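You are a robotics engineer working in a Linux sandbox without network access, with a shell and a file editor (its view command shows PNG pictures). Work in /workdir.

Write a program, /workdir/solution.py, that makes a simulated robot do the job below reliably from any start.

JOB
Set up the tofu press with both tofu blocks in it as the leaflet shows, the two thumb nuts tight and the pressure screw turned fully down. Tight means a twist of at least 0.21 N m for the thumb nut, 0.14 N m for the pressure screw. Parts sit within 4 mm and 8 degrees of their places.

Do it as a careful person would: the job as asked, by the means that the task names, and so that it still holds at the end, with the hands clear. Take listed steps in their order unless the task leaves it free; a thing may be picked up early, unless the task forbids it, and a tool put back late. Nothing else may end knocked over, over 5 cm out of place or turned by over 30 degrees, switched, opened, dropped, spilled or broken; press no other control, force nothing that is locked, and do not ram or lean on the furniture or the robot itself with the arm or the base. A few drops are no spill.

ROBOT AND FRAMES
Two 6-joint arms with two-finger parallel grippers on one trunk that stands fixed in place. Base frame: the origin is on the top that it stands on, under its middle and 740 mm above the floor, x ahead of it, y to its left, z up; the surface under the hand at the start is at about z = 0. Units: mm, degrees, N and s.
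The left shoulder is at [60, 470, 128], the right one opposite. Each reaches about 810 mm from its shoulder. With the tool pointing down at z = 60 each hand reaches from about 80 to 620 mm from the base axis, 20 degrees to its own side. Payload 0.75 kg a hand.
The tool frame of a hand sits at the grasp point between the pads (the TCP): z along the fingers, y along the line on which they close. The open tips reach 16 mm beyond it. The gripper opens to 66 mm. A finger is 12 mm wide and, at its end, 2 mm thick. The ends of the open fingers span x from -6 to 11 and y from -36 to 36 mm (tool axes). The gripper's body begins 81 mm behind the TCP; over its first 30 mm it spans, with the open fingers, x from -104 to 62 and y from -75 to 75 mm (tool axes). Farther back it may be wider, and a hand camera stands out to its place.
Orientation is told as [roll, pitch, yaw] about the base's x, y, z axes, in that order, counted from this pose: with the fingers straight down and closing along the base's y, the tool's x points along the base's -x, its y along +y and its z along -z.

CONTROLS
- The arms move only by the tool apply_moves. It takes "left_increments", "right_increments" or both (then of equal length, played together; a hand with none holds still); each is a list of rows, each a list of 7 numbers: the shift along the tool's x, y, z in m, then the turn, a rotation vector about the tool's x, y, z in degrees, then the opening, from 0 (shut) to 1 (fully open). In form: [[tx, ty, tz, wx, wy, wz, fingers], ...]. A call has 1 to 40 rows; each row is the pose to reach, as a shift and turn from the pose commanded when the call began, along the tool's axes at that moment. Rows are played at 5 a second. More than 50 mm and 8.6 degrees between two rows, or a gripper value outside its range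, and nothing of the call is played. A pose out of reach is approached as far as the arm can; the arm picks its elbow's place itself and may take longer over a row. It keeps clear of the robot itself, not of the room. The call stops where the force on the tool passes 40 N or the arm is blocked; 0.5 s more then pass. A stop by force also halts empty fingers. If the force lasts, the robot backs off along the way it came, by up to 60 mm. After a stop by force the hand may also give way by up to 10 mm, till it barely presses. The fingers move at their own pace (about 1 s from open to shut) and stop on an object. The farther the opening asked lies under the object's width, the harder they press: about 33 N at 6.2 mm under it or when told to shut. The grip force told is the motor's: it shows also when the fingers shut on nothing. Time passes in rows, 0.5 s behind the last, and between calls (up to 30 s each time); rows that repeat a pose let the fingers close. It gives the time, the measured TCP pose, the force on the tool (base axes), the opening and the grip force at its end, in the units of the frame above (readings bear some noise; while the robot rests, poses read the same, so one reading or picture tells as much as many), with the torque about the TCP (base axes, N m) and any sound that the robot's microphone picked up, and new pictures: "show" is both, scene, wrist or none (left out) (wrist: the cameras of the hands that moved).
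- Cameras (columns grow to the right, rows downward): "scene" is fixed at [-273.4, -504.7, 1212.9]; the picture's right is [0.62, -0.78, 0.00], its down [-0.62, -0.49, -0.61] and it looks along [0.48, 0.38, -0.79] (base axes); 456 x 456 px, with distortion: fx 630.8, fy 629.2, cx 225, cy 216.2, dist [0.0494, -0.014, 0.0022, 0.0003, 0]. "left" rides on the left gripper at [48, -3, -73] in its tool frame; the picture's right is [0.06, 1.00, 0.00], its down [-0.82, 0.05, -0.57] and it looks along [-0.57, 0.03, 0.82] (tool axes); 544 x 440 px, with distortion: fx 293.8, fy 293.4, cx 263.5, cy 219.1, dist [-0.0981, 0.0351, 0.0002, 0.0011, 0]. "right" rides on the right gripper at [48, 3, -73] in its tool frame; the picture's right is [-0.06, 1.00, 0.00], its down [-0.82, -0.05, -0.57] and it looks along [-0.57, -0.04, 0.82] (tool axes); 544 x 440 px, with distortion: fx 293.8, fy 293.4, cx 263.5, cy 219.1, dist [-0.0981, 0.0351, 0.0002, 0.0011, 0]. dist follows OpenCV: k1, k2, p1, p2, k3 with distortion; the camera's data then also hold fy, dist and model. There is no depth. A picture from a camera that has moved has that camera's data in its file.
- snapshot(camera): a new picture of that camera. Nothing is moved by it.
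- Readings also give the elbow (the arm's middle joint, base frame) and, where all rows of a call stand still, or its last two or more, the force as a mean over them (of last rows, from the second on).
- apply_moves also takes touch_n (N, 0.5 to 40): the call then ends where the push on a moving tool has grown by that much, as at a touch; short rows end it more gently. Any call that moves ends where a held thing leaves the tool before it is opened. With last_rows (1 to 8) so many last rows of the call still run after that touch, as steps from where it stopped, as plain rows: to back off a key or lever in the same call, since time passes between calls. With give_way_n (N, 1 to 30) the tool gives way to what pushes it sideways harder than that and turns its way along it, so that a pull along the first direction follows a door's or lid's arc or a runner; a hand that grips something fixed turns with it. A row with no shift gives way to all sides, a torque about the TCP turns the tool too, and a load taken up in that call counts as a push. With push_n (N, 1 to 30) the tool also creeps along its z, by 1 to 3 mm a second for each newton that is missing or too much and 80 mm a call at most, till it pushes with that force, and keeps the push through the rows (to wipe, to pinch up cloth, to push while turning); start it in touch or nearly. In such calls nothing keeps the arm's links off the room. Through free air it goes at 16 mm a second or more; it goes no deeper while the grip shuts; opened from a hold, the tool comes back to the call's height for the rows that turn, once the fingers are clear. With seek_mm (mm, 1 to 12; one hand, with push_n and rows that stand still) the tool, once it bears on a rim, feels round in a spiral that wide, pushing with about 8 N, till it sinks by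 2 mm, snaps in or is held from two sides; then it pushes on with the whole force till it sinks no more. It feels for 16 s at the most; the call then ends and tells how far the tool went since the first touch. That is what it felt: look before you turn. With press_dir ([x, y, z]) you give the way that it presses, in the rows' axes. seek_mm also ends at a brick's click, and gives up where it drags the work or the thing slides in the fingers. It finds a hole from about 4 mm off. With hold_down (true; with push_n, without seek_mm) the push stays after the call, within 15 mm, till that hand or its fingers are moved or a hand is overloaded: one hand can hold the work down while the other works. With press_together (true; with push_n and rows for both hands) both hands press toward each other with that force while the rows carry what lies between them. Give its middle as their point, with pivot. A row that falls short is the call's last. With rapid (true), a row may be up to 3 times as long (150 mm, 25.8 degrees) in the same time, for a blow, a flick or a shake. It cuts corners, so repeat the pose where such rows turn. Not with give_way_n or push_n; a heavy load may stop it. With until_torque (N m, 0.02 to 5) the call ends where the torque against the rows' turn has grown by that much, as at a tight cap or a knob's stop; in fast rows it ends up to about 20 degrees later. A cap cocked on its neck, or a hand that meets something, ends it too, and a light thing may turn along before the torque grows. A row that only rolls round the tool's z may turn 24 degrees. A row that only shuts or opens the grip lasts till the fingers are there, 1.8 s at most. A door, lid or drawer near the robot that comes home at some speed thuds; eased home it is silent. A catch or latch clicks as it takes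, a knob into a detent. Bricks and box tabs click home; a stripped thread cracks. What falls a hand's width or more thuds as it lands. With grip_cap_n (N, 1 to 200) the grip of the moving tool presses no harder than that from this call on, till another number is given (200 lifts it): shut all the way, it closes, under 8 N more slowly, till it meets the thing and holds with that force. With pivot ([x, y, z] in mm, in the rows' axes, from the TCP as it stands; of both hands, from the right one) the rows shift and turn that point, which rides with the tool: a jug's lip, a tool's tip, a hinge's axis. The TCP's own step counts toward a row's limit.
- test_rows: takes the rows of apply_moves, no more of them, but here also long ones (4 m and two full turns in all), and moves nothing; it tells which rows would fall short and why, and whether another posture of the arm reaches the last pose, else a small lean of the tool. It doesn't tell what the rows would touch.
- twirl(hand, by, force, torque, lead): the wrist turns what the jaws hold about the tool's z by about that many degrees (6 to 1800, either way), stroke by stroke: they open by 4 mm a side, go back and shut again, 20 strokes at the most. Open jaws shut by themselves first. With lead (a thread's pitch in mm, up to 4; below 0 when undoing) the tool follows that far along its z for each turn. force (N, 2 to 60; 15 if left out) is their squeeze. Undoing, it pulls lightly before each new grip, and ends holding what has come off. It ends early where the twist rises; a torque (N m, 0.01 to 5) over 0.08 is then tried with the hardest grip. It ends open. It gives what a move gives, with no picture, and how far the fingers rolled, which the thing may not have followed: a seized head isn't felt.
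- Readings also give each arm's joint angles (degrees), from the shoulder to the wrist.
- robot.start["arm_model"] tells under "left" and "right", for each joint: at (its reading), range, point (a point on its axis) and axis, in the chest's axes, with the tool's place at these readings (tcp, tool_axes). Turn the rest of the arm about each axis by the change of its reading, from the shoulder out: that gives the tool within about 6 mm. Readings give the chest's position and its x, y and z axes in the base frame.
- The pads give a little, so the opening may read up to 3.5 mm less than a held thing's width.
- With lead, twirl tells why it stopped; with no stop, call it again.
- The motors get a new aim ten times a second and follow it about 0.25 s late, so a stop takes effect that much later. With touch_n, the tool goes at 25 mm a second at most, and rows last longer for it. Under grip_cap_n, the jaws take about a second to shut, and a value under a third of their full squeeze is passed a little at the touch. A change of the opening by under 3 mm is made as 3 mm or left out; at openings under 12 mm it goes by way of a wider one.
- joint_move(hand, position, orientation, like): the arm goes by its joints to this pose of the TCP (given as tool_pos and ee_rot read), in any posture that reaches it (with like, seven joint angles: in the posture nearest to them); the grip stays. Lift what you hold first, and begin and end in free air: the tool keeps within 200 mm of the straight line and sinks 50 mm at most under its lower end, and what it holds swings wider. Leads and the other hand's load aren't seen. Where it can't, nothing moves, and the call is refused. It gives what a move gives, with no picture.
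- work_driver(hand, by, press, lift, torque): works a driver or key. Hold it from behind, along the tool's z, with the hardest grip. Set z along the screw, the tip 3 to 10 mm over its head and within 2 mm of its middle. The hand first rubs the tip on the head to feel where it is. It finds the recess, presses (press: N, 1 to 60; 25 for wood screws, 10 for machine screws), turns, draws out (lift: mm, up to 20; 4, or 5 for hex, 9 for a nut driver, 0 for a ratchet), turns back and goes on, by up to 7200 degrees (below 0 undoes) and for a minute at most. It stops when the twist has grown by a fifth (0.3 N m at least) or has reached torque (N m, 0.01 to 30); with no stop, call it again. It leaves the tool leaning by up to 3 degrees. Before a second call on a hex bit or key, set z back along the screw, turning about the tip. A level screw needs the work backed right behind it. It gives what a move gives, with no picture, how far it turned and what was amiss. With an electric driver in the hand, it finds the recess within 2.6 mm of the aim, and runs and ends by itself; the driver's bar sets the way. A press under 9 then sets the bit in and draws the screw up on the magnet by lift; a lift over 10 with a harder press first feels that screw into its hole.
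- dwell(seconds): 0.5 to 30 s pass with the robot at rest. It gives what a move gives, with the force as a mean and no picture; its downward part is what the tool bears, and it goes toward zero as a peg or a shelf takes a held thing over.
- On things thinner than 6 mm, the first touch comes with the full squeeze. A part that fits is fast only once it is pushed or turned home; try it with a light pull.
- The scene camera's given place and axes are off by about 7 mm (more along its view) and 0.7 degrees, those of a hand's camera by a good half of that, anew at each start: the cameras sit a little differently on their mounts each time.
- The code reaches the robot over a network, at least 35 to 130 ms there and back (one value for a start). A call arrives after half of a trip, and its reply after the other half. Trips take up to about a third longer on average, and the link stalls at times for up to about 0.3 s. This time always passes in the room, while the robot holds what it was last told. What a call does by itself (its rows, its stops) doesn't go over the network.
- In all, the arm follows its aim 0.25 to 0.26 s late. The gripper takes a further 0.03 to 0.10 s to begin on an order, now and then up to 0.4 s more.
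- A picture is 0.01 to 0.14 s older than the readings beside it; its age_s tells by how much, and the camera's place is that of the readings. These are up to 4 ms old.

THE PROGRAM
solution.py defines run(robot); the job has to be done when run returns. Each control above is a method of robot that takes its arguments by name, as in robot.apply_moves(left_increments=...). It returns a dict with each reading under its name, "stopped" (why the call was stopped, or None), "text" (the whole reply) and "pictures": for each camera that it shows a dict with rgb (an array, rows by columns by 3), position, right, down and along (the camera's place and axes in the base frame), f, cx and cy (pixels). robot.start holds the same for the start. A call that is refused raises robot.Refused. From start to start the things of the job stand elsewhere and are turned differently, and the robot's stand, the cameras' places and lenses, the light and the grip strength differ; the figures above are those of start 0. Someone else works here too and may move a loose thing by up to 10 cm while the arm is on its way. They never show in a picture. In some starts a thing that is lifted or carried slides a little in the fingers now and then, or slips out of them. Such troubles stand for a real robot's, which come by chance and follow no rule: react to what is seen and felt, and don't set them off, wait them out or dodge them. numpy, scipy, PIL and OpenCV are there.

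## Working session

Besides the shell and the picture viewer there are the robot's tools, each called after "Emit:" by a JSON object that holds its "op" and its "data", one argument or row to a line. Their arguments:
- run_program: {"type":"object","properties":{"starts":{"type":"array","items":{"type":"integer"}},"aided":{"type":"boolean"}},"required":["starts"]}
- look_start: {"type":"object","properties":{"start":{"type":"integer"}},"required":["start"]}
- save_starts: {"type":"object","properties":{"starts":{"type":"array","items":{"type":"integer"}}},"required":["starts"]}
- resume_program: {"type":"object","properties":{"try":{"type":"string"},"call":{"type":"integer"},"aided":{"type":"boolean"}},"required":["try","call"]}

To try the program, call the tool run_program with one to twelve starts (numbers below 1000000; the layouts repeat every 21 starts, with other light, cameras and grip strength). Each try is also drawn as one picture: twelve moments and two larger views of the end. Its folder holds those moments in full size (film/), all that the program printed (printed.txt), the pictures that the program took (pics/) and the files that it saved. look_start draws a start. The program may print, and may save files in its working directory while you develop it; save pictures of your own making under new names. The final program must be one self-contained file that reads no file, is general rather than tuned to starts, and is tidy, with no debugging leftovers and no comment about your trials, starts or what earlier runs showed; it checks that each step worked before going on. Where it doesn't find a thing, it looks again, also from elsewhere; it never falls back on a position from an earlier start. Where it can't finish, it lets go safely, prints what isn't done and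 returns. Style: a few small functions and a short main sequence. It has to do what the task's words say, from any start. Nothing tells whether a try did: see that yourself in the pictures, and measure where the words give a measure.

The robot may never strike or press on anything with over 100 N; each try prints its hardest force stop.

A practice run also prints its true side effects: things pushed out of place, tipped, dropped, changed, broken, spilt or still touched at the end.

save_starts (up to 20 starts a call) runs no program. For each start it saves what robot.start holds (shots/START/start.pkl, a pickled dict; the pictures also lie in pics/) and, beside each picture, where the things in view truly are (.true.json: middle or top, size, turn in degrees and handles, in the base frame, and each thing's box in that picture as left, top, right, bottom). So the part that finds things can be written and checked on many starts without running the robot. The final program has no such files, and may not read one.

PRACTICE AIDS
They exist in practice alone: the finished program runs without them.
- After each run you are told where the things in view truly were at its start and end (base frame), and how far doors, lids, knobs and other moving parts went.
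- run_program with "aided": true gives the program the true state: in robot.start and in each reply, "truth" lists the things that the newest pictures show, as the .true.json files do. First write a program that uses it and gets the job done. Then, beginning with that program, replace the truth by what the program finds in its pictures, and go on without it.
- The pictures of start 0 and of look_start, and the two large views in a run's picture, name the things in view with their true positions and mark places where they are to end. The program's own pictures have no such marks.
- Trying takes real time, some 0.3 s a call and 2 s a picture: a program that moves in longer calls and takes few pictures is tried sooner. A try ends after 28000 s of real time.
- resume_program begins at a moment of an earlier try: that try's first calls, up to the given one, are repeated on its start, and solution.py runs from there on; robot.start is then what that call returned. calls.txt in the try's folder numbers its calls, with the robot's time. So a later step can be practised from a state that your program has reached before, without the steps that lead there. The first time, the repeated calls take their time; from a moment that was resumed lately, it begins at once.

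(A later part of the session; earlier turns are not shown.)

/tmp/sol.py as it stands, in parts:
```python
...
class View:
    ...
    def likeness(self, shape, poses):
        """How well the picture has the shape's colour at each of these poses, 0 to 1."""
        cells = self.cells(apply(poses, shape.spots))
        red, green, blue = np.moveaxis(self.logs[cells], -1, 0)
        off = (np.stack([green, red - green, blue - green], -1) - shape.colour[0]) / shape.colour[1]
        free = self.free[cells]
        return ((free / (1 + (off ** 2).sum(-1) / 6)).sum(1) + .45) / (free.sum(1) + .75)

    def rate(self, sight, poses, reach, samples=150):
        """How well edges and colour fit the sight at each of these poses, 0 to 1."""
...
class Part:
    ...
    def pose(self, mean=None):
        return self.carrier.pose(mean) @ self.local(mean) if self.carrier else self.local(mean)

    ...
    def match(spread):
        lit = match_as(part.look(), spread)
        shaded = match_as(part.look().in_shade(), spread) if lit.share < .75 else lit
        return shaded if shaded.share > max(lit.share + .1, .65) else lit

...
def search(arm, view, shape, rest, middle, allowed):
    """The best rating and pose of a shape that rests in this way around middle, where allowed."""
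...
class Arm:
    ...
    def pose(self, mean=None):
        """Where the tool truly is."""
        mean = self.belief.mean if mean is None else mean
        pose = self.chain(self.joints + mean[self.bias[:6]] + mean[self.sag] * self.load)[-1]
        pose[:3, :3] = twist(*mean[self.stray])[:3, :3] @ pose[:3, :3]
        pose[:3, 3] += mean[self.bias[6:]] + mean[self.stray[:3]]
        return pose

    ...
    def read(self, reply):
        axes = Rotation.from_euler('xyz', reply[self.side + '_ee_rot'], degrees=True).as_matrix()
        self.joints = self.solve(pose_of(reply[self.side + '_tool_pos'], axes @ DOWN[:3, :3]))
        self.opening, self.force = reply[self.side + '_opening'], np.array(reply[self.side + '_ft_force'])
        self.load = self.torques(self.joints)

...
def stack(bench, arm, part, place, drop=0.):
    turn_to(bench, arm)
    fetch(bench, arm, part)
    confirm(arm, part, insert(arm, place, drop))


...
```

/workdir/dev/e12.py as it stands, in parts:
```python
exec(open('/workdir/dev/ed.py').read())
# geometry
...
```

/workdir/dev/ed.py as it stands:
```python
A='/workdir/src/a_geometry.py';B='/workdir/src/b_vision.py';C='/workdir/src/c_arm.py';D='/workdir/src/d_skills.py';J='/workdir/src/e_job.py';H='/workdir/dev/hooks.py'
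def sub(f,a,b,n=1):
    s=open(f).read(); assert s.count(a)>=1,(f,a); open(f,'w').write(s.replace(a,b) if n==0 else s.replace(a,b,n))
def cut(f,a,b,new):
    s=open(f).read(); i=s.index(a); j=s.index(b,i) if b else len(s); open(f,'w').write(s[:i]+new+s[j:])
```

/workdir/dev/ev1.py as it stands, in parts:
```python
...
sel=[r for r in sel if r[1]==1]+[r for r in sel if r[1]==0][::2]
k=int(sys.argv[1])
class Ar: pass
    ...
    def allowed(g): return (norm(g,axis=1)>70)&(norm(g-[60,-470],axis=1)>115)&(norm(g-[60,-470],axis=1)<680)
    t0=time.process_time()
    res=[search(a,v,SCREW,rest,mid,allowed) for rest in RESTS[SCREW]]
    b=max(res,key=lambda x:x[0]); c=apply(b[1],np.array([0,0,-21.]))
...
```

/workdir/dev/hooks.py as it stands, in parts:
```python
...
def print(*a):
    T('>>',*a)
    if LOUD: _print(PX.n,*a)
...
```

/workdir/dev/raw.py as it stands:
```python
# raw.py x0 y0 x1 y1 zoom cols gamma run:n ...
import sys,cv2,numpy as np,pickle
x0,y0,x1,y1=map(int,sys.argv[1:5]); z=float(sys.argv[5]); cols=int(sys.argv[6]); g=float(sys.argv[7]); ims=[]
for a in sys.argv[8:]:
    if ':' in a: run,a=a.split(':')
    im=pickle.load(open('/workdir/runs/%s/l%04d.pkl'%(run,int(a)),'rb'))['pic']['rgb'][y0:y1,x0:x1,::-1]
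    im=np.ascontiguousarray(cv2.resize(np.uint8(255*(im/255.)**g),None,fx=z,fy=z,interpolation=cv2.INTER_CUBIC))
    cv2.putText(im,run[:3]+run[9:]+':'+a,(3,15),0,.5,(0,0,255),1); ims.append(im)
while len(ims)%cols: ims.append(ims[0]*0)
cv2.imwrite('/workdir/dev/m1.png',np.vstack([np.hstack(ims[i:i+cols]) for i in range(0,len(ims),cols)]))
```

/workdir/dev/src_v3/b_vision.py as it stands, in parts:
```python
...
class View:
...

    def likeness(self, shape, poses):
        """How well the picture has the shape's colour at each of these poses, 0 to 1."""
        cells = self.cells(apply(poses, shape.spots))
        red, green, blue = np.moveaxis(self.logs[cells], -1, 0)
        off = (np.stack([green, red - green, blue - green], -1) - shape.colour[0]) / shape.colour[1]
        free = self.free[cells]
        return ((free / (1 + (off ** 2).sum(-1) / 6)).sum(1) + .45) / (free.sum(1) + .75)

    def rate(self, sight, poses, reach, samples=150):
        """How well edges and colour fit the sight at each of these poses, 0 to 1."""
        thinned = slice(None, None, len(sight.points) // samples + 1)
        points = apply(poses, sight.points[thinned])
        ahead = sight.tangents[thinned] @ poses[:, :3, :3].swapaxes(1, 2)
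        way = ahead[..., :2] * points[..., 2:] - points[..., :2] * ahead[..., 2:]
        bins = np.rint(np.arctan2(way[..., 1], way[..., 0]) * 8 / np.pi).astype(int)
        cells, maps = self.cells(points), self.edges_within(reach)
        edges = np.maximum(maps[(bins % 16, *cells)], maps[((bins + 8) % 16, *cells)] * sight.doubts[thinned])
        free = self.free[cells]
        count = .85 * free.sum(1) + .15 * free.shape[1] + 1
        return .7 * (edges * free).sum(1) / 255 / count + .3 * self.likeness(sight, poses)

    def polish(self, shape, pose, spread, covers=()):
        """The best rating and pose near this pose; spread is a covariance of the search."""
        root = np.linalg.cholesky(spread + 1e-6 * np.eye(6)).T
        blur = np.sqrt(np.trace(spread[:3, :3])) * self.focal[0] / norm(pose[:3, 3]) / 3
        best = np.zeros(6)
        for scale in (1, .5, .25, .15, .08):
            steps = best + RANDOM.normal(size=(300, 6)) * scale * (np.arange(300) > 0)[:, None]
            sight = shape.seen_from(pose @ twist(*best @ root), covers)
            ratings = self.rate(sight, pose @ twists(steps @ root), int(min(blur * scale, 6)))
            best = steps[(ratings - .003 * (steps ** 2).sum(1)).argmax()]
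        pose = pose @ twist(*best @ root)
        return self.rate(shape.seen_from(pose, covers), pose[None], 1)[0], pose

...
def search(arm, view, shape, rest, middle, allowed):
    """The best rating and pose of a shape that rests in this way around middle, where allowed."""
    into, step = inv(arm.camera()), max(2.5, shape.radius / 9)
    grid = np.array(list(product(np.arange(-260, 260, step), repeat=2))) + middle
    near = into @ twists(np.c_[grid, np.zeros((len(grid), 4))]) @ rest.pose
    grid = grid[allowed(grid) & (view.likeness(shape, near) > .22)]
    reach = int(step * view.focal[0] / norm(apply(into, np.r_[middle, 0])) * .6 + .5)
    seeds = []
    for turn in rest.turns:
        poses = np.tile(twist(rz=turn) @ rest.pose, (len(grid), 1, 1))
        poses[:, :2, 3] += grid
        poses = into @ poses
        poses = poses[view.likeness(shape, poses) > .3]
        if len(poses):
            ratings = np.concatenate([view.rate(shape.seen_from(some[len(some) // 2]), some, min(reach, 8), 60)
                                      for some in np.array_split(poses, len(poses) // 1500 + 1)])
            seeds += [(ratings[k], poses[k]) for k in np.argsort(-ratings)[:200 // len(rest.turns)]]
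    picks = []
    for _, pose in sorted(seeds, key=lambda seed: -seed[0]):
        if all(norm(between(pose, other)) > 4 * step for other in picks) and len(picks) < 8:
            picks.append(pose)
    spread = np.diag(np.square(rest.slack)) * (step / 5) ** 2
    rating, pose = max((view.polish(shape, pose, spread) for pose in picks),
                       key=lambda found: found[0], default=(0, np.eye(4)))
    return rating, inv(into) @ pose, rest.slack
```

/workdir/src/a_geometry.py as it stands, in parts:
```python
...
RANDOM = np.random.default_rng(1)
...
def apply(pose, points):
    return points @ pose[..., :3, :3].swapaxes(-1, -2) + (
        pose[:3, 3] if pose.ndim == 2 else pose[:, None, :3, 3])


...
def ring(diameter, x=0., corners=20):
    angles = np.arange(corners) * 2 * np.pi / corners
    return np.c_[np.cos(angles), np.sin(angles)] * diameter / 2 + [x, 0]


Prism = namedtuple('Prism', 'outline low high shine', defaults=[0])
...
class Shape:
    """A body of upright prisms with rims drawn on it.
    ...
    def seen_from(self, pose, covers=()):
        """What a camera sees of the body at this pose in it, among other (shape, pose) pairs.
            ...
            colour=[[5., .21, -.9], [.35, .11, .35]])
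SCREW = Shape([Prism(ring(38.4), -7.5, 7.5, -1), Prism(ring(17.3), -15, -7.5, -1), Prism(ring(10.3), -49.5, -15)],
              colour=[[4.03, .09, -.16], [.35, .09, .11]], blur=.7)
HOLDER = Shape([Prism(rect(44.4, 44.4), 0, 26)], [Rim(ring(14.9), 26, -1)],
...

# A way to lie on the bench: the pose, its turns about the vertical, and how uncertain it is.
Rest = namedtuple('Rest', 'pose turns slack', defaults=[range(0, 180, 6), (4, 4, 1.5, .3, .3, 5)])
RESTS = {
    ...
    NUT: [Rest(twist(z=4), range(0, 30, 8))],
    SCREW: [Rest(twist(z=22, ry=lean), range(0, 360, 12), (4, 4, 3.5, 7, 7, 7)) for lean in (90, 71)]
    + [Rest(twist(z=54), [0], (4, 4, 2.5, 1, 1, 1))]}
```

```bash
cd /workdir && python3 - <<'E'
exec(open('dev/ed.py').read())
cut(B,"    def likeness(","    def rate(",'''    def likeness(self, colour, points, unseen=0.):
        """How well the picture has this colour at each row of points, 0 to 1."""
        cells = self.cells(points)
        red, green, blue = np.moveaxis(self.logs[cells], -1, 0)
        off = (np.stack([green, red - green, blue - green], -1) - colour[0]) / colour[1]
        free = self.free[cells]
        return ((free / (1 + (off ** 2).sum(-1) / 6)).sum(1) + .75 * unseen) / (free.sum(1) + .75)

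''')
sub(B,"        return .7 * (edges * free).sum(1) / 255 / count + .3 * self.likeness(sight, poses)",
"        return .7 * (edges * free).sum(1) / 255 / count + .3 * self.likeness(sight.colour, apply(poses, sight.spots), .6)")
sub(B,"""        return self.rate(shape.seen_from(pose, covers), pose[None], 1)[0], pose""",
"""        return self.rate(shape.seen_from(pose, covers), pose[None], 1 + int(shape.blur * scale))[0], pose""")
sub(B,"""        blur = np.sqrt(np.trace(spread[:3, :3])) * self.focal[0] / norm(pose[:3, 3]) / 3
        best = np.zeros(6)
        for scale in (1, .5, .25, .15, .08):
            steps = best + RANDOM.normal(size=(300, 6)) * scale * (np.arange(300) > 0)[:, None]""",
"""        scale, best = self.focal[0] / norm(pose[:3, 3]), np.zeros(6)
        blur = np.sqrt(np.trace(spread[:3, :3])) * scale / 3
        for width in (1, .5, .25, .15, .08):
            steps = best + RANDOM.normal(size=(300, 6)) * width * (np.arange(300) > 0)[:, None]""")
sub(B,"int(min(blur * scale, 6))","int(min(blur * width, 6))")
sub(B,"""    grid = grid[allowed(grid) & (view.likeness(shape, near) > .22)]
""","""    halo = near[:, None, :3, 3] + np.pad(ring(rest.halo, corners=12), ((0, 0), (0, 1)))
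    least = view.likeness(shape.colour, halo) + .15 if rest.halo else .2
    grid = grid[allowed(grid) & (view.likeness(shape.colour, apply(near, shape.spots)) > least)]
""")
sub(B,"poses = poses[view.likeness(shape, poses) > .3]","poses = poses[view.likeness(shape.colour, apply(poses, shape.spots)) > .27]")
sub(A,"""# A way to lie on the bench: the pose, its turns about the vertical, and how uncertain it is.
Rest = namedtuple('Rest', 'pose turns slack', defaults=[range(0, 180, 6), (4, 4, 1.5, .3, .3, 5)])""",
"""# A way to lie on the bench: the pose, its turns about the vertical, how uncertain it is,
# and the diameter of a circle around it on which nothing has its colour.
Rest = namedtuple('Rest', 'pose turns slack halo', defaults=[range(0, 180, 6), (4, 4, 1.5, .3, .3, 5), 0])""")
sub(A,"(4, 4, 3.5, 7, 7, 7)) for","(4, 4, 3.5, 7, 7, 7), 60) for")
sub(A,"(4, 4, 2.5, 1, 1, 1))]}","(4, 4, 2.5, 1, 1, 1), 60)]}")
E
(OMP_NUM_THREADS=1 timeout 550 python3 dev/ev1.py 0 > dev/e0.txt & OMP_NUM_THREADS=1 timeout 550 python3 dev/ev1.py 1 > dev/e1.txt; wait); cat dev/e0.txt dev/e1.txt | sort -k2,2r -k4,4 | cut -c1-100
```

```text
039:3:0267 vis1 h263 TRUE  0.73 0.69 0.68 [ 518. -273.   22.] err2 tilt92/90 6s
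043:10:0272 vis1 h260 TRUE  0.69 0.72 0.51 [ 428. -422.   16.] err3 tilt75/91 5s
043:13:0225 vis1 h264 TRUE  0.64 0.57 0.46 [ 117. -169.   20.] err4 tilt89/90 5s
043:13:0406 vis1 h179 TRUE  0.76 0.76 0.53 [ 118. -168.   21.] err5 tilt89/90 3s
043:13:0417 vis1 h182 TRUE  0.79 0.77 0.54 [ 115. -169.   20.] err2 tilt88/90 4s
043:13:0543 vis1 h179 TRUE  0.80 0.73 0.57 [ 117. -166.   20.] err4 tilt85/90 3s
043:13:0554 vis1 h183 TRUE  0.79 0.75 0.57 [ 116. -168.   20.] err3 tilt86/90 3s
043:13:0762 vis1 h262 TRUE  0.70 0.62 0.52 [ 117. -167.   21.] err4 tilt91/90 4s
043:1:0231 vis1 h262 TRUE  0.67 0.69 0.48 [ 389. -316.   19.] err4 tilt81/90 5s
043:2:0732 vis1 h257 TRUE  0.70 0.64 0.57 [ 470. -308.   21.] err3 tilt91/90 4s
043:2:0736 vis1 h257 TRUE  0.72 0.72 0.60 [ 474. -307.   20.] err1 tilt85/90 4s
043:4:0223 vis1 h260 TRUE  0.83 0.66 0.51 [ 440. -359.   22.] err4 tilt89/90 5s
043:4:0227 vis1 h262 TRUE  0.76 0.65 0.46 [ 439. -360.   23.] err4 tilt90/90 4s
043:7:0231 vis1 h262 TRUE  0.71 0.64 0.53 [ 376. -245.   22.] err5 tilt88/90 4s
043:8:0701 vis1 h197 TRUE  0.65 0.53 0.44 [ 265. -383.   25.] err2 tilt88/90 4s
043:8:0713 vis1 h230 TRUE  0.78 0.68 0.54 [ 265. -386.   20.] err4 tilt88/90 3s
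045:14:0225 vis1 h216 TRUE  0.62 0.68 0.49 [ 276. -233.   16.] err5 tilt70/71 3s
045:14:0227 vis1 h261 TRUE  0.70 0.83 0.55 [ 275. -232.   16.] err4 tilt74/71 5s
045:14:0391 vis1 h260 TRUE  0.67 0.79 0.54 [ 272. -231.   15.] err3 tilt74/71 4s
045:26:0219 vis1 h262 TRUE  0.79 0.61 0.52 [ 267. -132.   22.] err3 tilt94/90 4s
045:26:0400 vis1 h176 TRUE  0.72 0.68 0.51 [ 264. -135.   21.] err4 tilt90/90 4s
045:26:0486 vis1 h185 TRUE  0.76 0.65 0.57 [ 265. -133.   22.] err3 tilt91/90 3s
045:26:0863 vis1 h177 TRUE  0.79 0.76 0.47 [ 265. -132.   20.] err2 tilt86/90 3s
045:30:0264 vis1 h263 TRUE  0.63 0.75 0.46 [ 271. -246.   18.] err4 tilt66/70 4s
045:34:0228 vis1 h214 TRUE  0.74 0.74 0.47 [ 118. -168.   18.] err5 tilt86/90 3s
045:34:0416 vis1 h178 TRUE  0.76 0.75 0.54 [ 120. -166.   22.] err7 tilt89/90 4s
045:34:0428 vis1 h182 TRUE  0.76 0.73 0.53 [ 119. -166.   21.] err7 tilt88/90 3s
045:34:0735 vis1 h260 TRUE  0.62 0.60 0.47 [ 118. -168.   22.] err5 tilt89/90 4s
045:34:0737 vis1 h121 TRUE  0.77 0.75 0.46 [ 117. -166.   21.] err4 tilt88/90 4s
045:34:0745 vis1 h265 TRUE  0.69 0.63 0.58 [ 116. -168.   22.] err3 tilt90/90 4s
045:34:0793 vis1 h263 TRUE  0.72 0.76 0.61 [ 212. -300.   16.] err4 tilt70/70 3s
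045:42:1235 vis1 h257 TRUE  0.72 0.66 0.47 [ 516. -336.   25.] err4 tilt94/90 4s
045:42:1243 vis1 h262 TRUE  0.74 0.74 0.57 [ 517. -336.   21.] err5 tilt88/90 3s
045:46:0216 vis1 h261 TRUE  0.84 0.63 0.53 [ 442. -361.   21.] err6 tilt87/90 4s
045:46:0688 vis1 h262 TRUE  0.69 0.75 0.62 [ 212. -309.   15.] err4 tilt69/70 3s
045:46:0702 vis1 h121 TRUE  0.58 0.73 0.56 [ 205. -306.   18.] err4 tilt64/70 3s
045:70:0223 vis1 h261 TRUE  0.74 0.70 0.51 [ 379. -243.   21.] err5 tilt89/90 3s
045:70:0225 vis1 h120 TRUE  0.67 0.65 0.47 [ 382. -245.   22.] err4 tilt87/90 3s
045:90:0200 vis1 h261 TRUE  0.67 0.65 0.51 [ 548. -230.   24.] err16 tilt88/70 3s
045:90:0636 vis1 h114 TRUE  0.62 0.73 0.42 [ 564. -224.   13.] err3 tilt69/70 3s
045:94:0246 vis1 h261 TRUE  0.62 0.61 0.44 [ 424. -425.   21.] err3 tilt89/91 4s
045:94:0670 vis1 h262 TRUE  0.60 0.69 0.45 [ 426. -424.   14.] err4 tilt73/84 4s
045:94:0672 vis1 h120 TRUE  0.66 0.74 0.50 [ 425. -419.   19.] err4 tilt78/84 3s
045:94:0676 vis1 h120 TRUE  0.66 0.74 0.49 [ 425. -419.   20.] err3 tilt77/84 3s
045:94:0682 vis1 h261 TRUE  0.65 0.70 0.51 [ 428. -421.   12.] err5 tilt68/84 3s
045:94:0708 vis1 h121 TRUE  0.71 0.73 0.50 [ 423. -416.   19.] err6 tilt77/84 3s
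045:94:0753 vis1 h262 TRUE  0.69 0.79 0.61 [ 326. -294.   15.] err2 tilt66/71 3s
045:94:0757 vis1 h258 TRUE  0.68 0.78 0.60 [ 325. -295.   15.] err2 tilt71/71 4s
045:42:1237 vis1 h121 false 0.58 0.55 0.53 [ 692. -175.   24.] err243 tilt89/90 3s
039:3:0259 vis0 h246 false 0.63 0.61 0.42 [ 576. -117.   26.] err169 tilt87/90 3s
039:3:0660 vis0 h201 false 0.58 0.48 0.41 [-99.  14.  24.] err680 tilt95/90 3s
043:11:0219 vis0 h261 false 0.48 0.47 0.40 [120. -21.  20.] err440 tilt91/0 3s
043:13:0221 vis0 h259 false 0.68 0.60 0.52 [ 549. -142.   24.] err436 tilt99/90 4s
043:13:0758 vis0 h257 false 0.56 0.57 0.48 [ 609. -197.   21.] err497 tilt75/90 3s
043:13:0766 vis0 h260 false 0.55 0.53 0.48 [167. -36.  26.] err143 tilt93/90 2s
043:1:0225 vis0 h215 false 0.67 0.49 0.41 [192. -20.  22.] err351 tilt98/90 3s
043:1:0664 vis0 h203 false 0.53 0.56 0.35 [-86. -16.  19.] err564 tilt77/90 2s
043:2:0595 vis0 h211 false 0.57 0.51 0.41 [337. -13.  22.] err324 tilt94/90 3s
043:4:0215 vis0 h261 false 0.63 0.57 0.41 [199. -21.  23.] err412 tilt99/90 3s
043:4:0800 vis0 h207 false 0.58 0.60 0.36 [-65.  -6.  19.] err616 tilt80/90 3s
043:8:0231 vis0 h259 false 0.65 0.48 0.42 [195. -22.  27.] err365 tilt99/90 3s
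043:8:0674 vis0 h204 false 0.54 0.54 0.37 [-67. -10.  17.] err497 tilt75/90 3s
043:8:0683 vis0 h257 false 0.61 0.58 0.42 [ 573. -141.   23.] err393 tilt97/90 3s
043:8:0691 vis0 h260 false 0.48 0.51 0.47 [169. -13.  16.] err381 tilt71/90 3s
043:8:0703 vis0 h203 false 0.52 0.57 0.42 [318. -30.  14.] err356 tilt70/90 4s
045:14:0219 vis0 h259 false 0.56 0.60 0.48 [184. -84.  19.] err999 tilt81/None 3s
045:30:0579 vis0 h256 false 0.57 0.58 0.46 [602. -66.  18.] err381 tilt74/70 3s
045:34:0232 vis0 h261 false 0.65 0.59 0.51 [ 552. -142.   23.] err439 tilt99/90 4s
045:34:0743 vis0 h258 false 0.59 0.63 0.51 [563. -78.  18.] err459 tilt76/90 4s
045:34:0753 vis0 h233 false 0.61 0.62 0.51 [ 574. -117.   17.] err464 tilt70/90 4s
045:42:1233 vis0 h262 false 0.63 0.59 0.47 [ 603. -150.   24.] err209 tilt98/90 3s
045:46:0208 vis0 h259 false 0.60 0.60 0.46 [192. -47.  24.] err999 tilt93/None 3s
045:46:0704 vis0 h256 false 0.58 0.55 0.52 [572. -83.  26.] err427 tilt98/70 3s
045:90:0192 vis0 h253 false 0.53 0.49 0.41 [332.   5.  18.] err999 tilt88/None 3s
045:90:0198 vis0 h215 false 0.54 0.53 0.38 [173. -18.  19.] err442 tilt83/70 3s
045:94:0686 vis0 h258 false 0.60 0.56 0.41 [ 605. -130.   24.] err344 tilt92/84 3s
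045:94:0690 vis0 h241 false 0.46 0.56 0.46 [173. -34.  14.] err462 tilt67/84 3s
045:94:0696 vis0 h231 false 0.51 0.58 0.53 [615. -99.  18.] err376 tilt72/84 3s
045:94:0710 vis0 h201 false 0.48 0.55 0.38 [331. -35.  16.] err398 tilt69/84 4s
```

```bash
cd /workdir && python3 - <<'E'
s=open('dev/ev1.py').read()
s=s.replace("k=int(sys.argv[1])","k=int(sys.argv[1]); SH=SCREW\nif len(sys.argv)>2: exec(sys.argv[2])").replace("search(a,v,SCREW,rest","search(a,v,SH,rest").replace("RESTS[SCREW]]","RESTS[SCREW][:2]]")
open('dev/ev1.py','w').write(s)
open('dev/ev1.sh','w').write('''(OMP_NUM_THREADS=1 timeout 550 python3 dev/ev1.py 0 "$1" > dev/e0.txt & OMP_NUM_THREADS=1 timeout 550 python3 dev/ev1.py 1 "$1" > dev/e1.txt; wait)
python3 - <<'F'
import re
L=[l.split() for l in open('dev/e0.txt').readlines()+open('dev/e1.txt').readlines()]
for k in ('TRUE','false'):
    r=sorted(max(float(x) for x in l[4:7] if re.match(r'^[01]\\.\\d\\d$',x)) for l in L if l[3]==k); print(k,len(r),' '.join('%d'%(100*x+.5) for x in r))
print([l[0] for l in L if l[1]=='vis1' and l[3]=='false'])
F
''')
E
bash dev/ev1.sh "SH=Shape([Prism(ring(37.4), -7, 7, -1), Prism(ring(16.3), -14.5, -7, -1), Prism(ring(9.3), -49, -14.5)],colour=SCREW.colour,blur=.7,rounding=.5)"; bash dev/ev1.sh "SH=Shape([Prism(ring(37.4), -7, 7, -1), Prism(ring(16.3), -14.5, -7, -1), Prism(ring(9.3), -49, -14.5)],colour=SCREW.colour,blur=1.2,rounding=.5)"
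```

```text
TRUE 48 68 72 73 73 75 75 76 76 76 76 77 77 77 77 78 78 78 79 79 79 79 79 80 80 80 82 82 82 84 84 84 84 85 85 85 86 86 86 86 86 86 87 87 87 88 88 88 89
false 31 51 53 53 54 54 54 55 55 57 57 57 58 59 60 60 60 61 61 62 62 63 63 63 63 63 64 64 65 66 66 72
['045:42:1237']
TRUE 48 72 73 73 76 76 76 77 78 78 78 79 79 80 80 82 82 82 83 83 83 84 84 85 85 86 86 86 87 87 87 87 88 88 88 88 88 89 90 90 91 91 91 91 92 92 93 93 94
false 31 54 56 57 57 58 58 59 60 60 60 60 61 62 62 62 62 63 63 63 64 64 64 65 65 65 66 66 66 66 68 72
['045:42:1237']
```

```bash
cd /workdir && sed -i 's/^res={0/SCREW_CLOSE=Shape([Prism(ring(37.4), -7, 7, -1), Prism(ring(16.3), -14.5, -7, -1), Prism(ring(9.3), -49, -14.5)],colour=SCREW.colour,blur=.7,rounding=.5)\nres={0/' dev/o6.py && python3 dev/o6.py 2>&1 | tail -32; grep "false" dev/e?.txt | sort -k5 | tail -4; python3 dev/raw.py 0 0 544 440 1 3 0.8 045_start42:1237 045_start94:672 045_start34:735
```

```text
045_start14/l0694 28 27.6 [26.3 25.9 26.5] r0.84 s0.90 [26.4 27.6 27.7] r0.84 s0.95
045_start14/l0700 1 0.2 [1.4 0.8 2.5] r0.84 s0.91 [1.5 1.7 0.9] r0.85 s0.93
045_start26/l0981 30 28.1 [28.5 28.1 28.9] r0.83 s0.95 [28.5 28.2 29.3] r0.84 s0.89
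045_start26/l0987 2 0.8 [1.  0.8 1. ] r0.84 s0.95 [7.4 7.1 1.8] r0.86 s0.83
045_start30/l0741 29 27.8 [27.9 27.8 27.8] r0.81 s0.87 [27.6 27.7 27.2] r0.85 s0.97
045_start30/l0747 2 0.5 [0.6 0.6 0.6] r0.85 s0.91 [0.2 0.3 0.2] r0.85 s0.96
045_start34/l0814 29 28.1 [28.2 28.1 28.4] r0.85 s0.96 [28.1 27.9 28.3] r0.83 s0.97
045_start34/l0820 2 0.9 [2.2 2.6 1.9] r0.84 s0.88 [2.2 2.6 1.9] r0.85 s0.87
045_start42/l1262 29 27.6 [27.7 27.6 27.8] r0.85 s0.98 [27.9 27.7 28. ] r0.85 s1.00
045_start42/l1268 2 8.6 [3.6 9.5 3.8] r0.80 s0.96 [5.1 4.9 9.8] r0.82 s0.98
045_start42/l1274 20 27.5 [22.3 20.7 22.5] r0.85 s0.98 [22.3 22.5 22.4] r0.84 s0.99
045_start42/l1281 8 0.6 [6.3 6.8 6.9] r0.82 s0.91 [9.8 6.9 7.7] r0.82 s0.90
045_start70/l0874 31 28.4 [30.3 30.2 30.6] r0.85 s0.98 [30.1 30.1 30.4] r0.85 s0.98
045_start70/l0880 3 1.1 [2.6 2.3 2.6] r0.85 s0.99 [2.5 2.3 2.7] r0.84 s0.99
045_start94/l0775 28 27.8 [27.1 26.9 27.4] r0.83 s0.92 [26.4 26.9 27.3] r0.83 s0.93
045_start94/l0781 0 0.5 [4.8 4.6 0.6] r0.81 s0.90 [4.5 1.7 0.5] r0.81 s0.93
-0.7657826203807095 1.0975434281969623
-0.642898895761704 1.2252369281184445
dev/e0.txt:045:42:1237 vis1 h121 false 0.64 0.66 [ 668. -178.   16.] err223 tilt70/90 2s
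dev/e0.txt:043:4:0215 vis0 h261 false 0.65 0.63 [196. -50.  24.] err390 tilt94/90 3s
dev/e1.txt:039:3:0259 vis0 h246 false 0.65 0.64 [ 574. -118.   26.] err167 tilt93/90 2s
dev/e1.txt:043:13:0758 vis0 h257 false 0.66 0.64 [ 540. -133.   25.] err428 tilt97/90 3s
```

View /workdir/dev/m1.png

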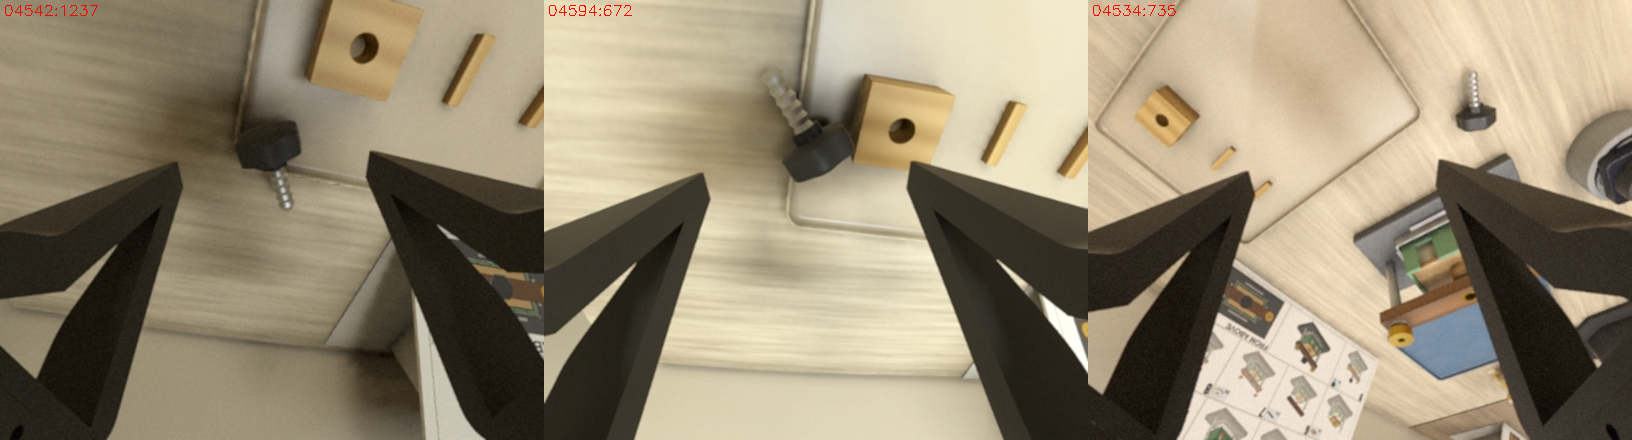

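```bash
cd /workdir && python3 - <<'E'
exec(open('dev/ed.py').read())
sub(B,"""    halo = near[:, None, :3, 3] + np.pad(ring(rest.halo, corners=12), ((0, 0), (0, 1)))
    least = view.likeness(shape.colour, halo) + .15 if rest.halo else .2
    grid = grid[allowed(grid) & (view.likeness(shape.colour, apply(near, shape.spots)) > least)]
""","""    spots, halo = apply(near, shape.spots), near[:, None, :3, 3] + np.pad(ring(rest.halo), ((0, 0), (0, 1)))
    stands_out = not rest.halo or view.brightness(halo) > view.brightness(spots) + .4
    grid = grid[allowed(grid) & stands_out & (view.likeness(shape.colour, spots) > .2)]
""")
sub(B,"    def likeness(","""    def brightness(self, points):
        return np.median(self.logs[..., 1][self.cells(points)], 1)

    def likeness(""")
sub(A,"""# and the diameter of a circle around it on which nothing has its colour.""","""# and, for a dark thing, the diameter of a circle around it that is brighter.""")
sub(A,"""SCREW = Shape([Prism(ring(38.4), -7.5, 7.5, -1), Prism(ring(17.3), -15, -7.5, -1), Prism(ring(10.3), -49.5, -15)],
              colour=[[4.03, .09, -.16], [.35, .09, .11]], blur=.7)""",
"""SCREW = Shape([Prism(ring(37.4), -7, 7, -1), Prism(ring(16.3), -14.5, -7, -1), Prism(ring(9.3), -49, -14.5)],
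              colour=[[4.03, .09, -.16], [.35, .09, .11]], rounding=.5, blur=.7)""")
sub(B,"1 + int(shape.blur * scale)","1 + int(1.6 * shape.blur * scale)")
E
bash dev/ev1.sh "pass"; cat dev/e0.txt dev/e1.txt | awk '($4=="false" && ($5>.64||$6>.64)) || ($4=="TRUE" && ($3 ~ /h1[0-4]/ || ($5<.77&&$6<.77)))' | cut -c1-90;  bash dev/ev1.sh "RESTS[SCREW]=[r._replace(halo=0) for r in RESTS[SCREW]]"; tail -3 dev/e0.txt
```

```text
TRUE 48 72 72 73 76 76 76 76 77 77 77 78 78 79 79 79 79 80 80 80 81 82 82 83 84 84 85 85 85 86 86 86 86 87 87 87 87 88 88 88 89 89 89 89 91 91 92 93 94
false 31 51 51 53 54 55 55 56 58 58 59 59 60 61 61 61 61 62 62 62 63 63 64 64 65 65 66 66 66 67 72 77
['045:90:0200']
043:13:0762 vis1 h262 TRUE  0.76 0.74 [ 117. -168.   22.] err4 tilt92/90 4s
045:34:0737 vis1 h121 TRUE  0.84 0.79 [ 117. -165.   20.] err4 tilt86/90 4s
045:42:1237 vis1 h121 TRUE  0.78 0.76 [ 518. -334.   20.] err6 tilt88/90 3s
045:46:0702 vis1 h121 TRUE  0.70 0.86 [ 213. -306.   16.] err5 tilt72/70 3s
045:70:0225 vis1 h120 TRUE  0.83 0.78 [ 384. -245.   20.] err6 tilt87/90 3s
045:90:0636 vis1 h114 TRUE  0.71 0.81 [ 563. -224.   15.] err3 tilt72/70 2s
045:94:0670 vis1 h262 TRUE  0.72 0.73 [ 425. -424.   18.] err3 tilt74/84 3s
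045:94:0676 vis1 h120 TRUE  0.78 0.79 [ 425. -420.   18.] err3 tilt76/84 3s
045:94:0708 vis1 h121 TRUE  0.72 0.76 [ 422. -417.   18.] err5 tilt78/84 3s
043:4:0215 vis0 h261 false 0.62 0.65 [207. -39.  13.] err392 tilt72/90 3s
043:8:0703 vis0 h203 false 0.61 0.66 [ 576. -176.   15.] err375 tilt70/90 3s
043:13:0225 vis1 h264 TRUE  0.72 0.67 [ 117. -171.   24.] err5 tilt94/90 4s
045:34:0735 vis1 h260 TRUE  0.72 0.65 [ 120. -170.   23.] err8 tilt94/90 3s
045:42:1235 vis1 h257 TRUE  0.76 0.72 [ 518. -337.   21.] err4 tilt90/90 4s
045:90:0200 vis1 h261 false 0.76 0.77 [ 584. -210.   15.] err27 tilt68/70 4s
045:94:0246 vis1 h261 TRUE  0.76 0.69 [ 424. -424.   23.] err2 tilt86/91 4s
045:94:0672 vis1 h120 TRUE  0.74 0.78 [ 426. -419.   18.] err4 tilt73/84 3s
043:13:0758 vis0 h257 false 0.66 0.64 [ 542. -131.   25.] err431 tilt98/90 3s
045:14:0219 vis0 h259 false 0.66 0.58 [236. -22.  24.] err999 tilt95/None 3s
045:34:0753 vis0 h233 false 0.62 0.72 [ 578. -116.   16.] err468 tilt65/90 3s
045:46:0208 vis0 h259 false 0.67 0.64 [241. -24.  26.] err999 tilt100/None 3s
045:94:0696 vis0 h231 false 0.61 0.65 [617. -99.  17.] err377 tilt69/84 2s
Still running in the background as job /tmp/bash_jobs.1000/81e7c4571798 (pid 11573).
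```

```bash
kill -- -$(cat /tmp/bash_jobs.1000/81e7c4571798/pid); cd /workdir; cat dev/bears.py; for r in 14 26 70 94; do echo == $r; awk '/== step 11/{f=1} f' runs/045_start$r/trace.txt | grep -B14 ">> strain" | grep -o "M [-0-9.]* op [0-9.]*\|strain.*\|regrip.*" | tr '\n' ';' | sed 's/ op /@/g; s/M //g; s/strain \([0-9.]*\);/=\1\n/g'; done
```

```text
import sys,glob,re
for d in sorted(sum((glob.glob('/workdir/runs/%s'%(a if '_' in a else a+'_start*')) for a in sys.argv[1:]),[])):
    L=open(d+'/trace.txt').read().split('\n')
    for i,l in enumerate(L):
        if '>> strain' in l:
            j=i-1; s=[]
            while 'regrip' not in L[j]: s.append(re.search(r'M (\S+) op (\S+) (\S+)',L[j]).groups()); j-=1
            s=s[::-1]; op0=re.search(r'op (\S+) (\S+)',L[j-1]).groups()
            print(d[14:],l.split()[0],L[j].split('regrip')[1],*op0,'|',' '.join('%d'%(100*float(a[0])) for a in s),'| op',*[a[1] for a in s[1::3]],s[-1][1])
== 14
0.03@57.7;0.06@38.1;0.06@38.1;regrip [0.2 0.1 1.4];0.21@38.1;0.28@38.1;0.28@38.1;0.27@38.1;0.29@38.1;0.31@38.1;0.3@38.1;0.34@38.1;0.77@38.1;=0.68
-0.06@57.4;-0.01@57.4;0.05@57.4;0.04@57.4;-0.03@57.4;0.02@57.4;-0.01@57.4;0.01@38.5;0.04@38.5;regrip [0.1 0.1 1. ];0.26@38.5;0.35@38.5;0.78@38.5;=0.69
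== 26
-0.08@57.6;0.01@57.6;0.06@57.6;0.01@57.6;0.02@57.6;0.01@57.6;-0.03@57.6;-0.15@38.3;-0.16@38.3;regrip [-0.1 -0.2  1.2];0.36@38.3;0.37@38.3;0.97@38.3;=0.88
== 70
-0.02@58.0;0.0@58.0;0.0@58.0;-0.06@58.0;-0.01@58.0;0.01@58.0;-0.07@58.0;0.06@38.4;0.03@38.4;regrip [ 0.  -0.2  1.6];0.31@38.4;0.33@38.4;0.78@38.4;=0.69
== 94
0.01@57.7;0.1@57.7;-0.06@57.7;-0.01@57.7;-0.01@57.7;-0.04@57.7;0.06@38.5;-0.01@38.5;regrip [ 0.1 -0.   0.7];0.36@38.5;0.36@38.5;0.35@38.5;0.79@38.5;=0.7
```

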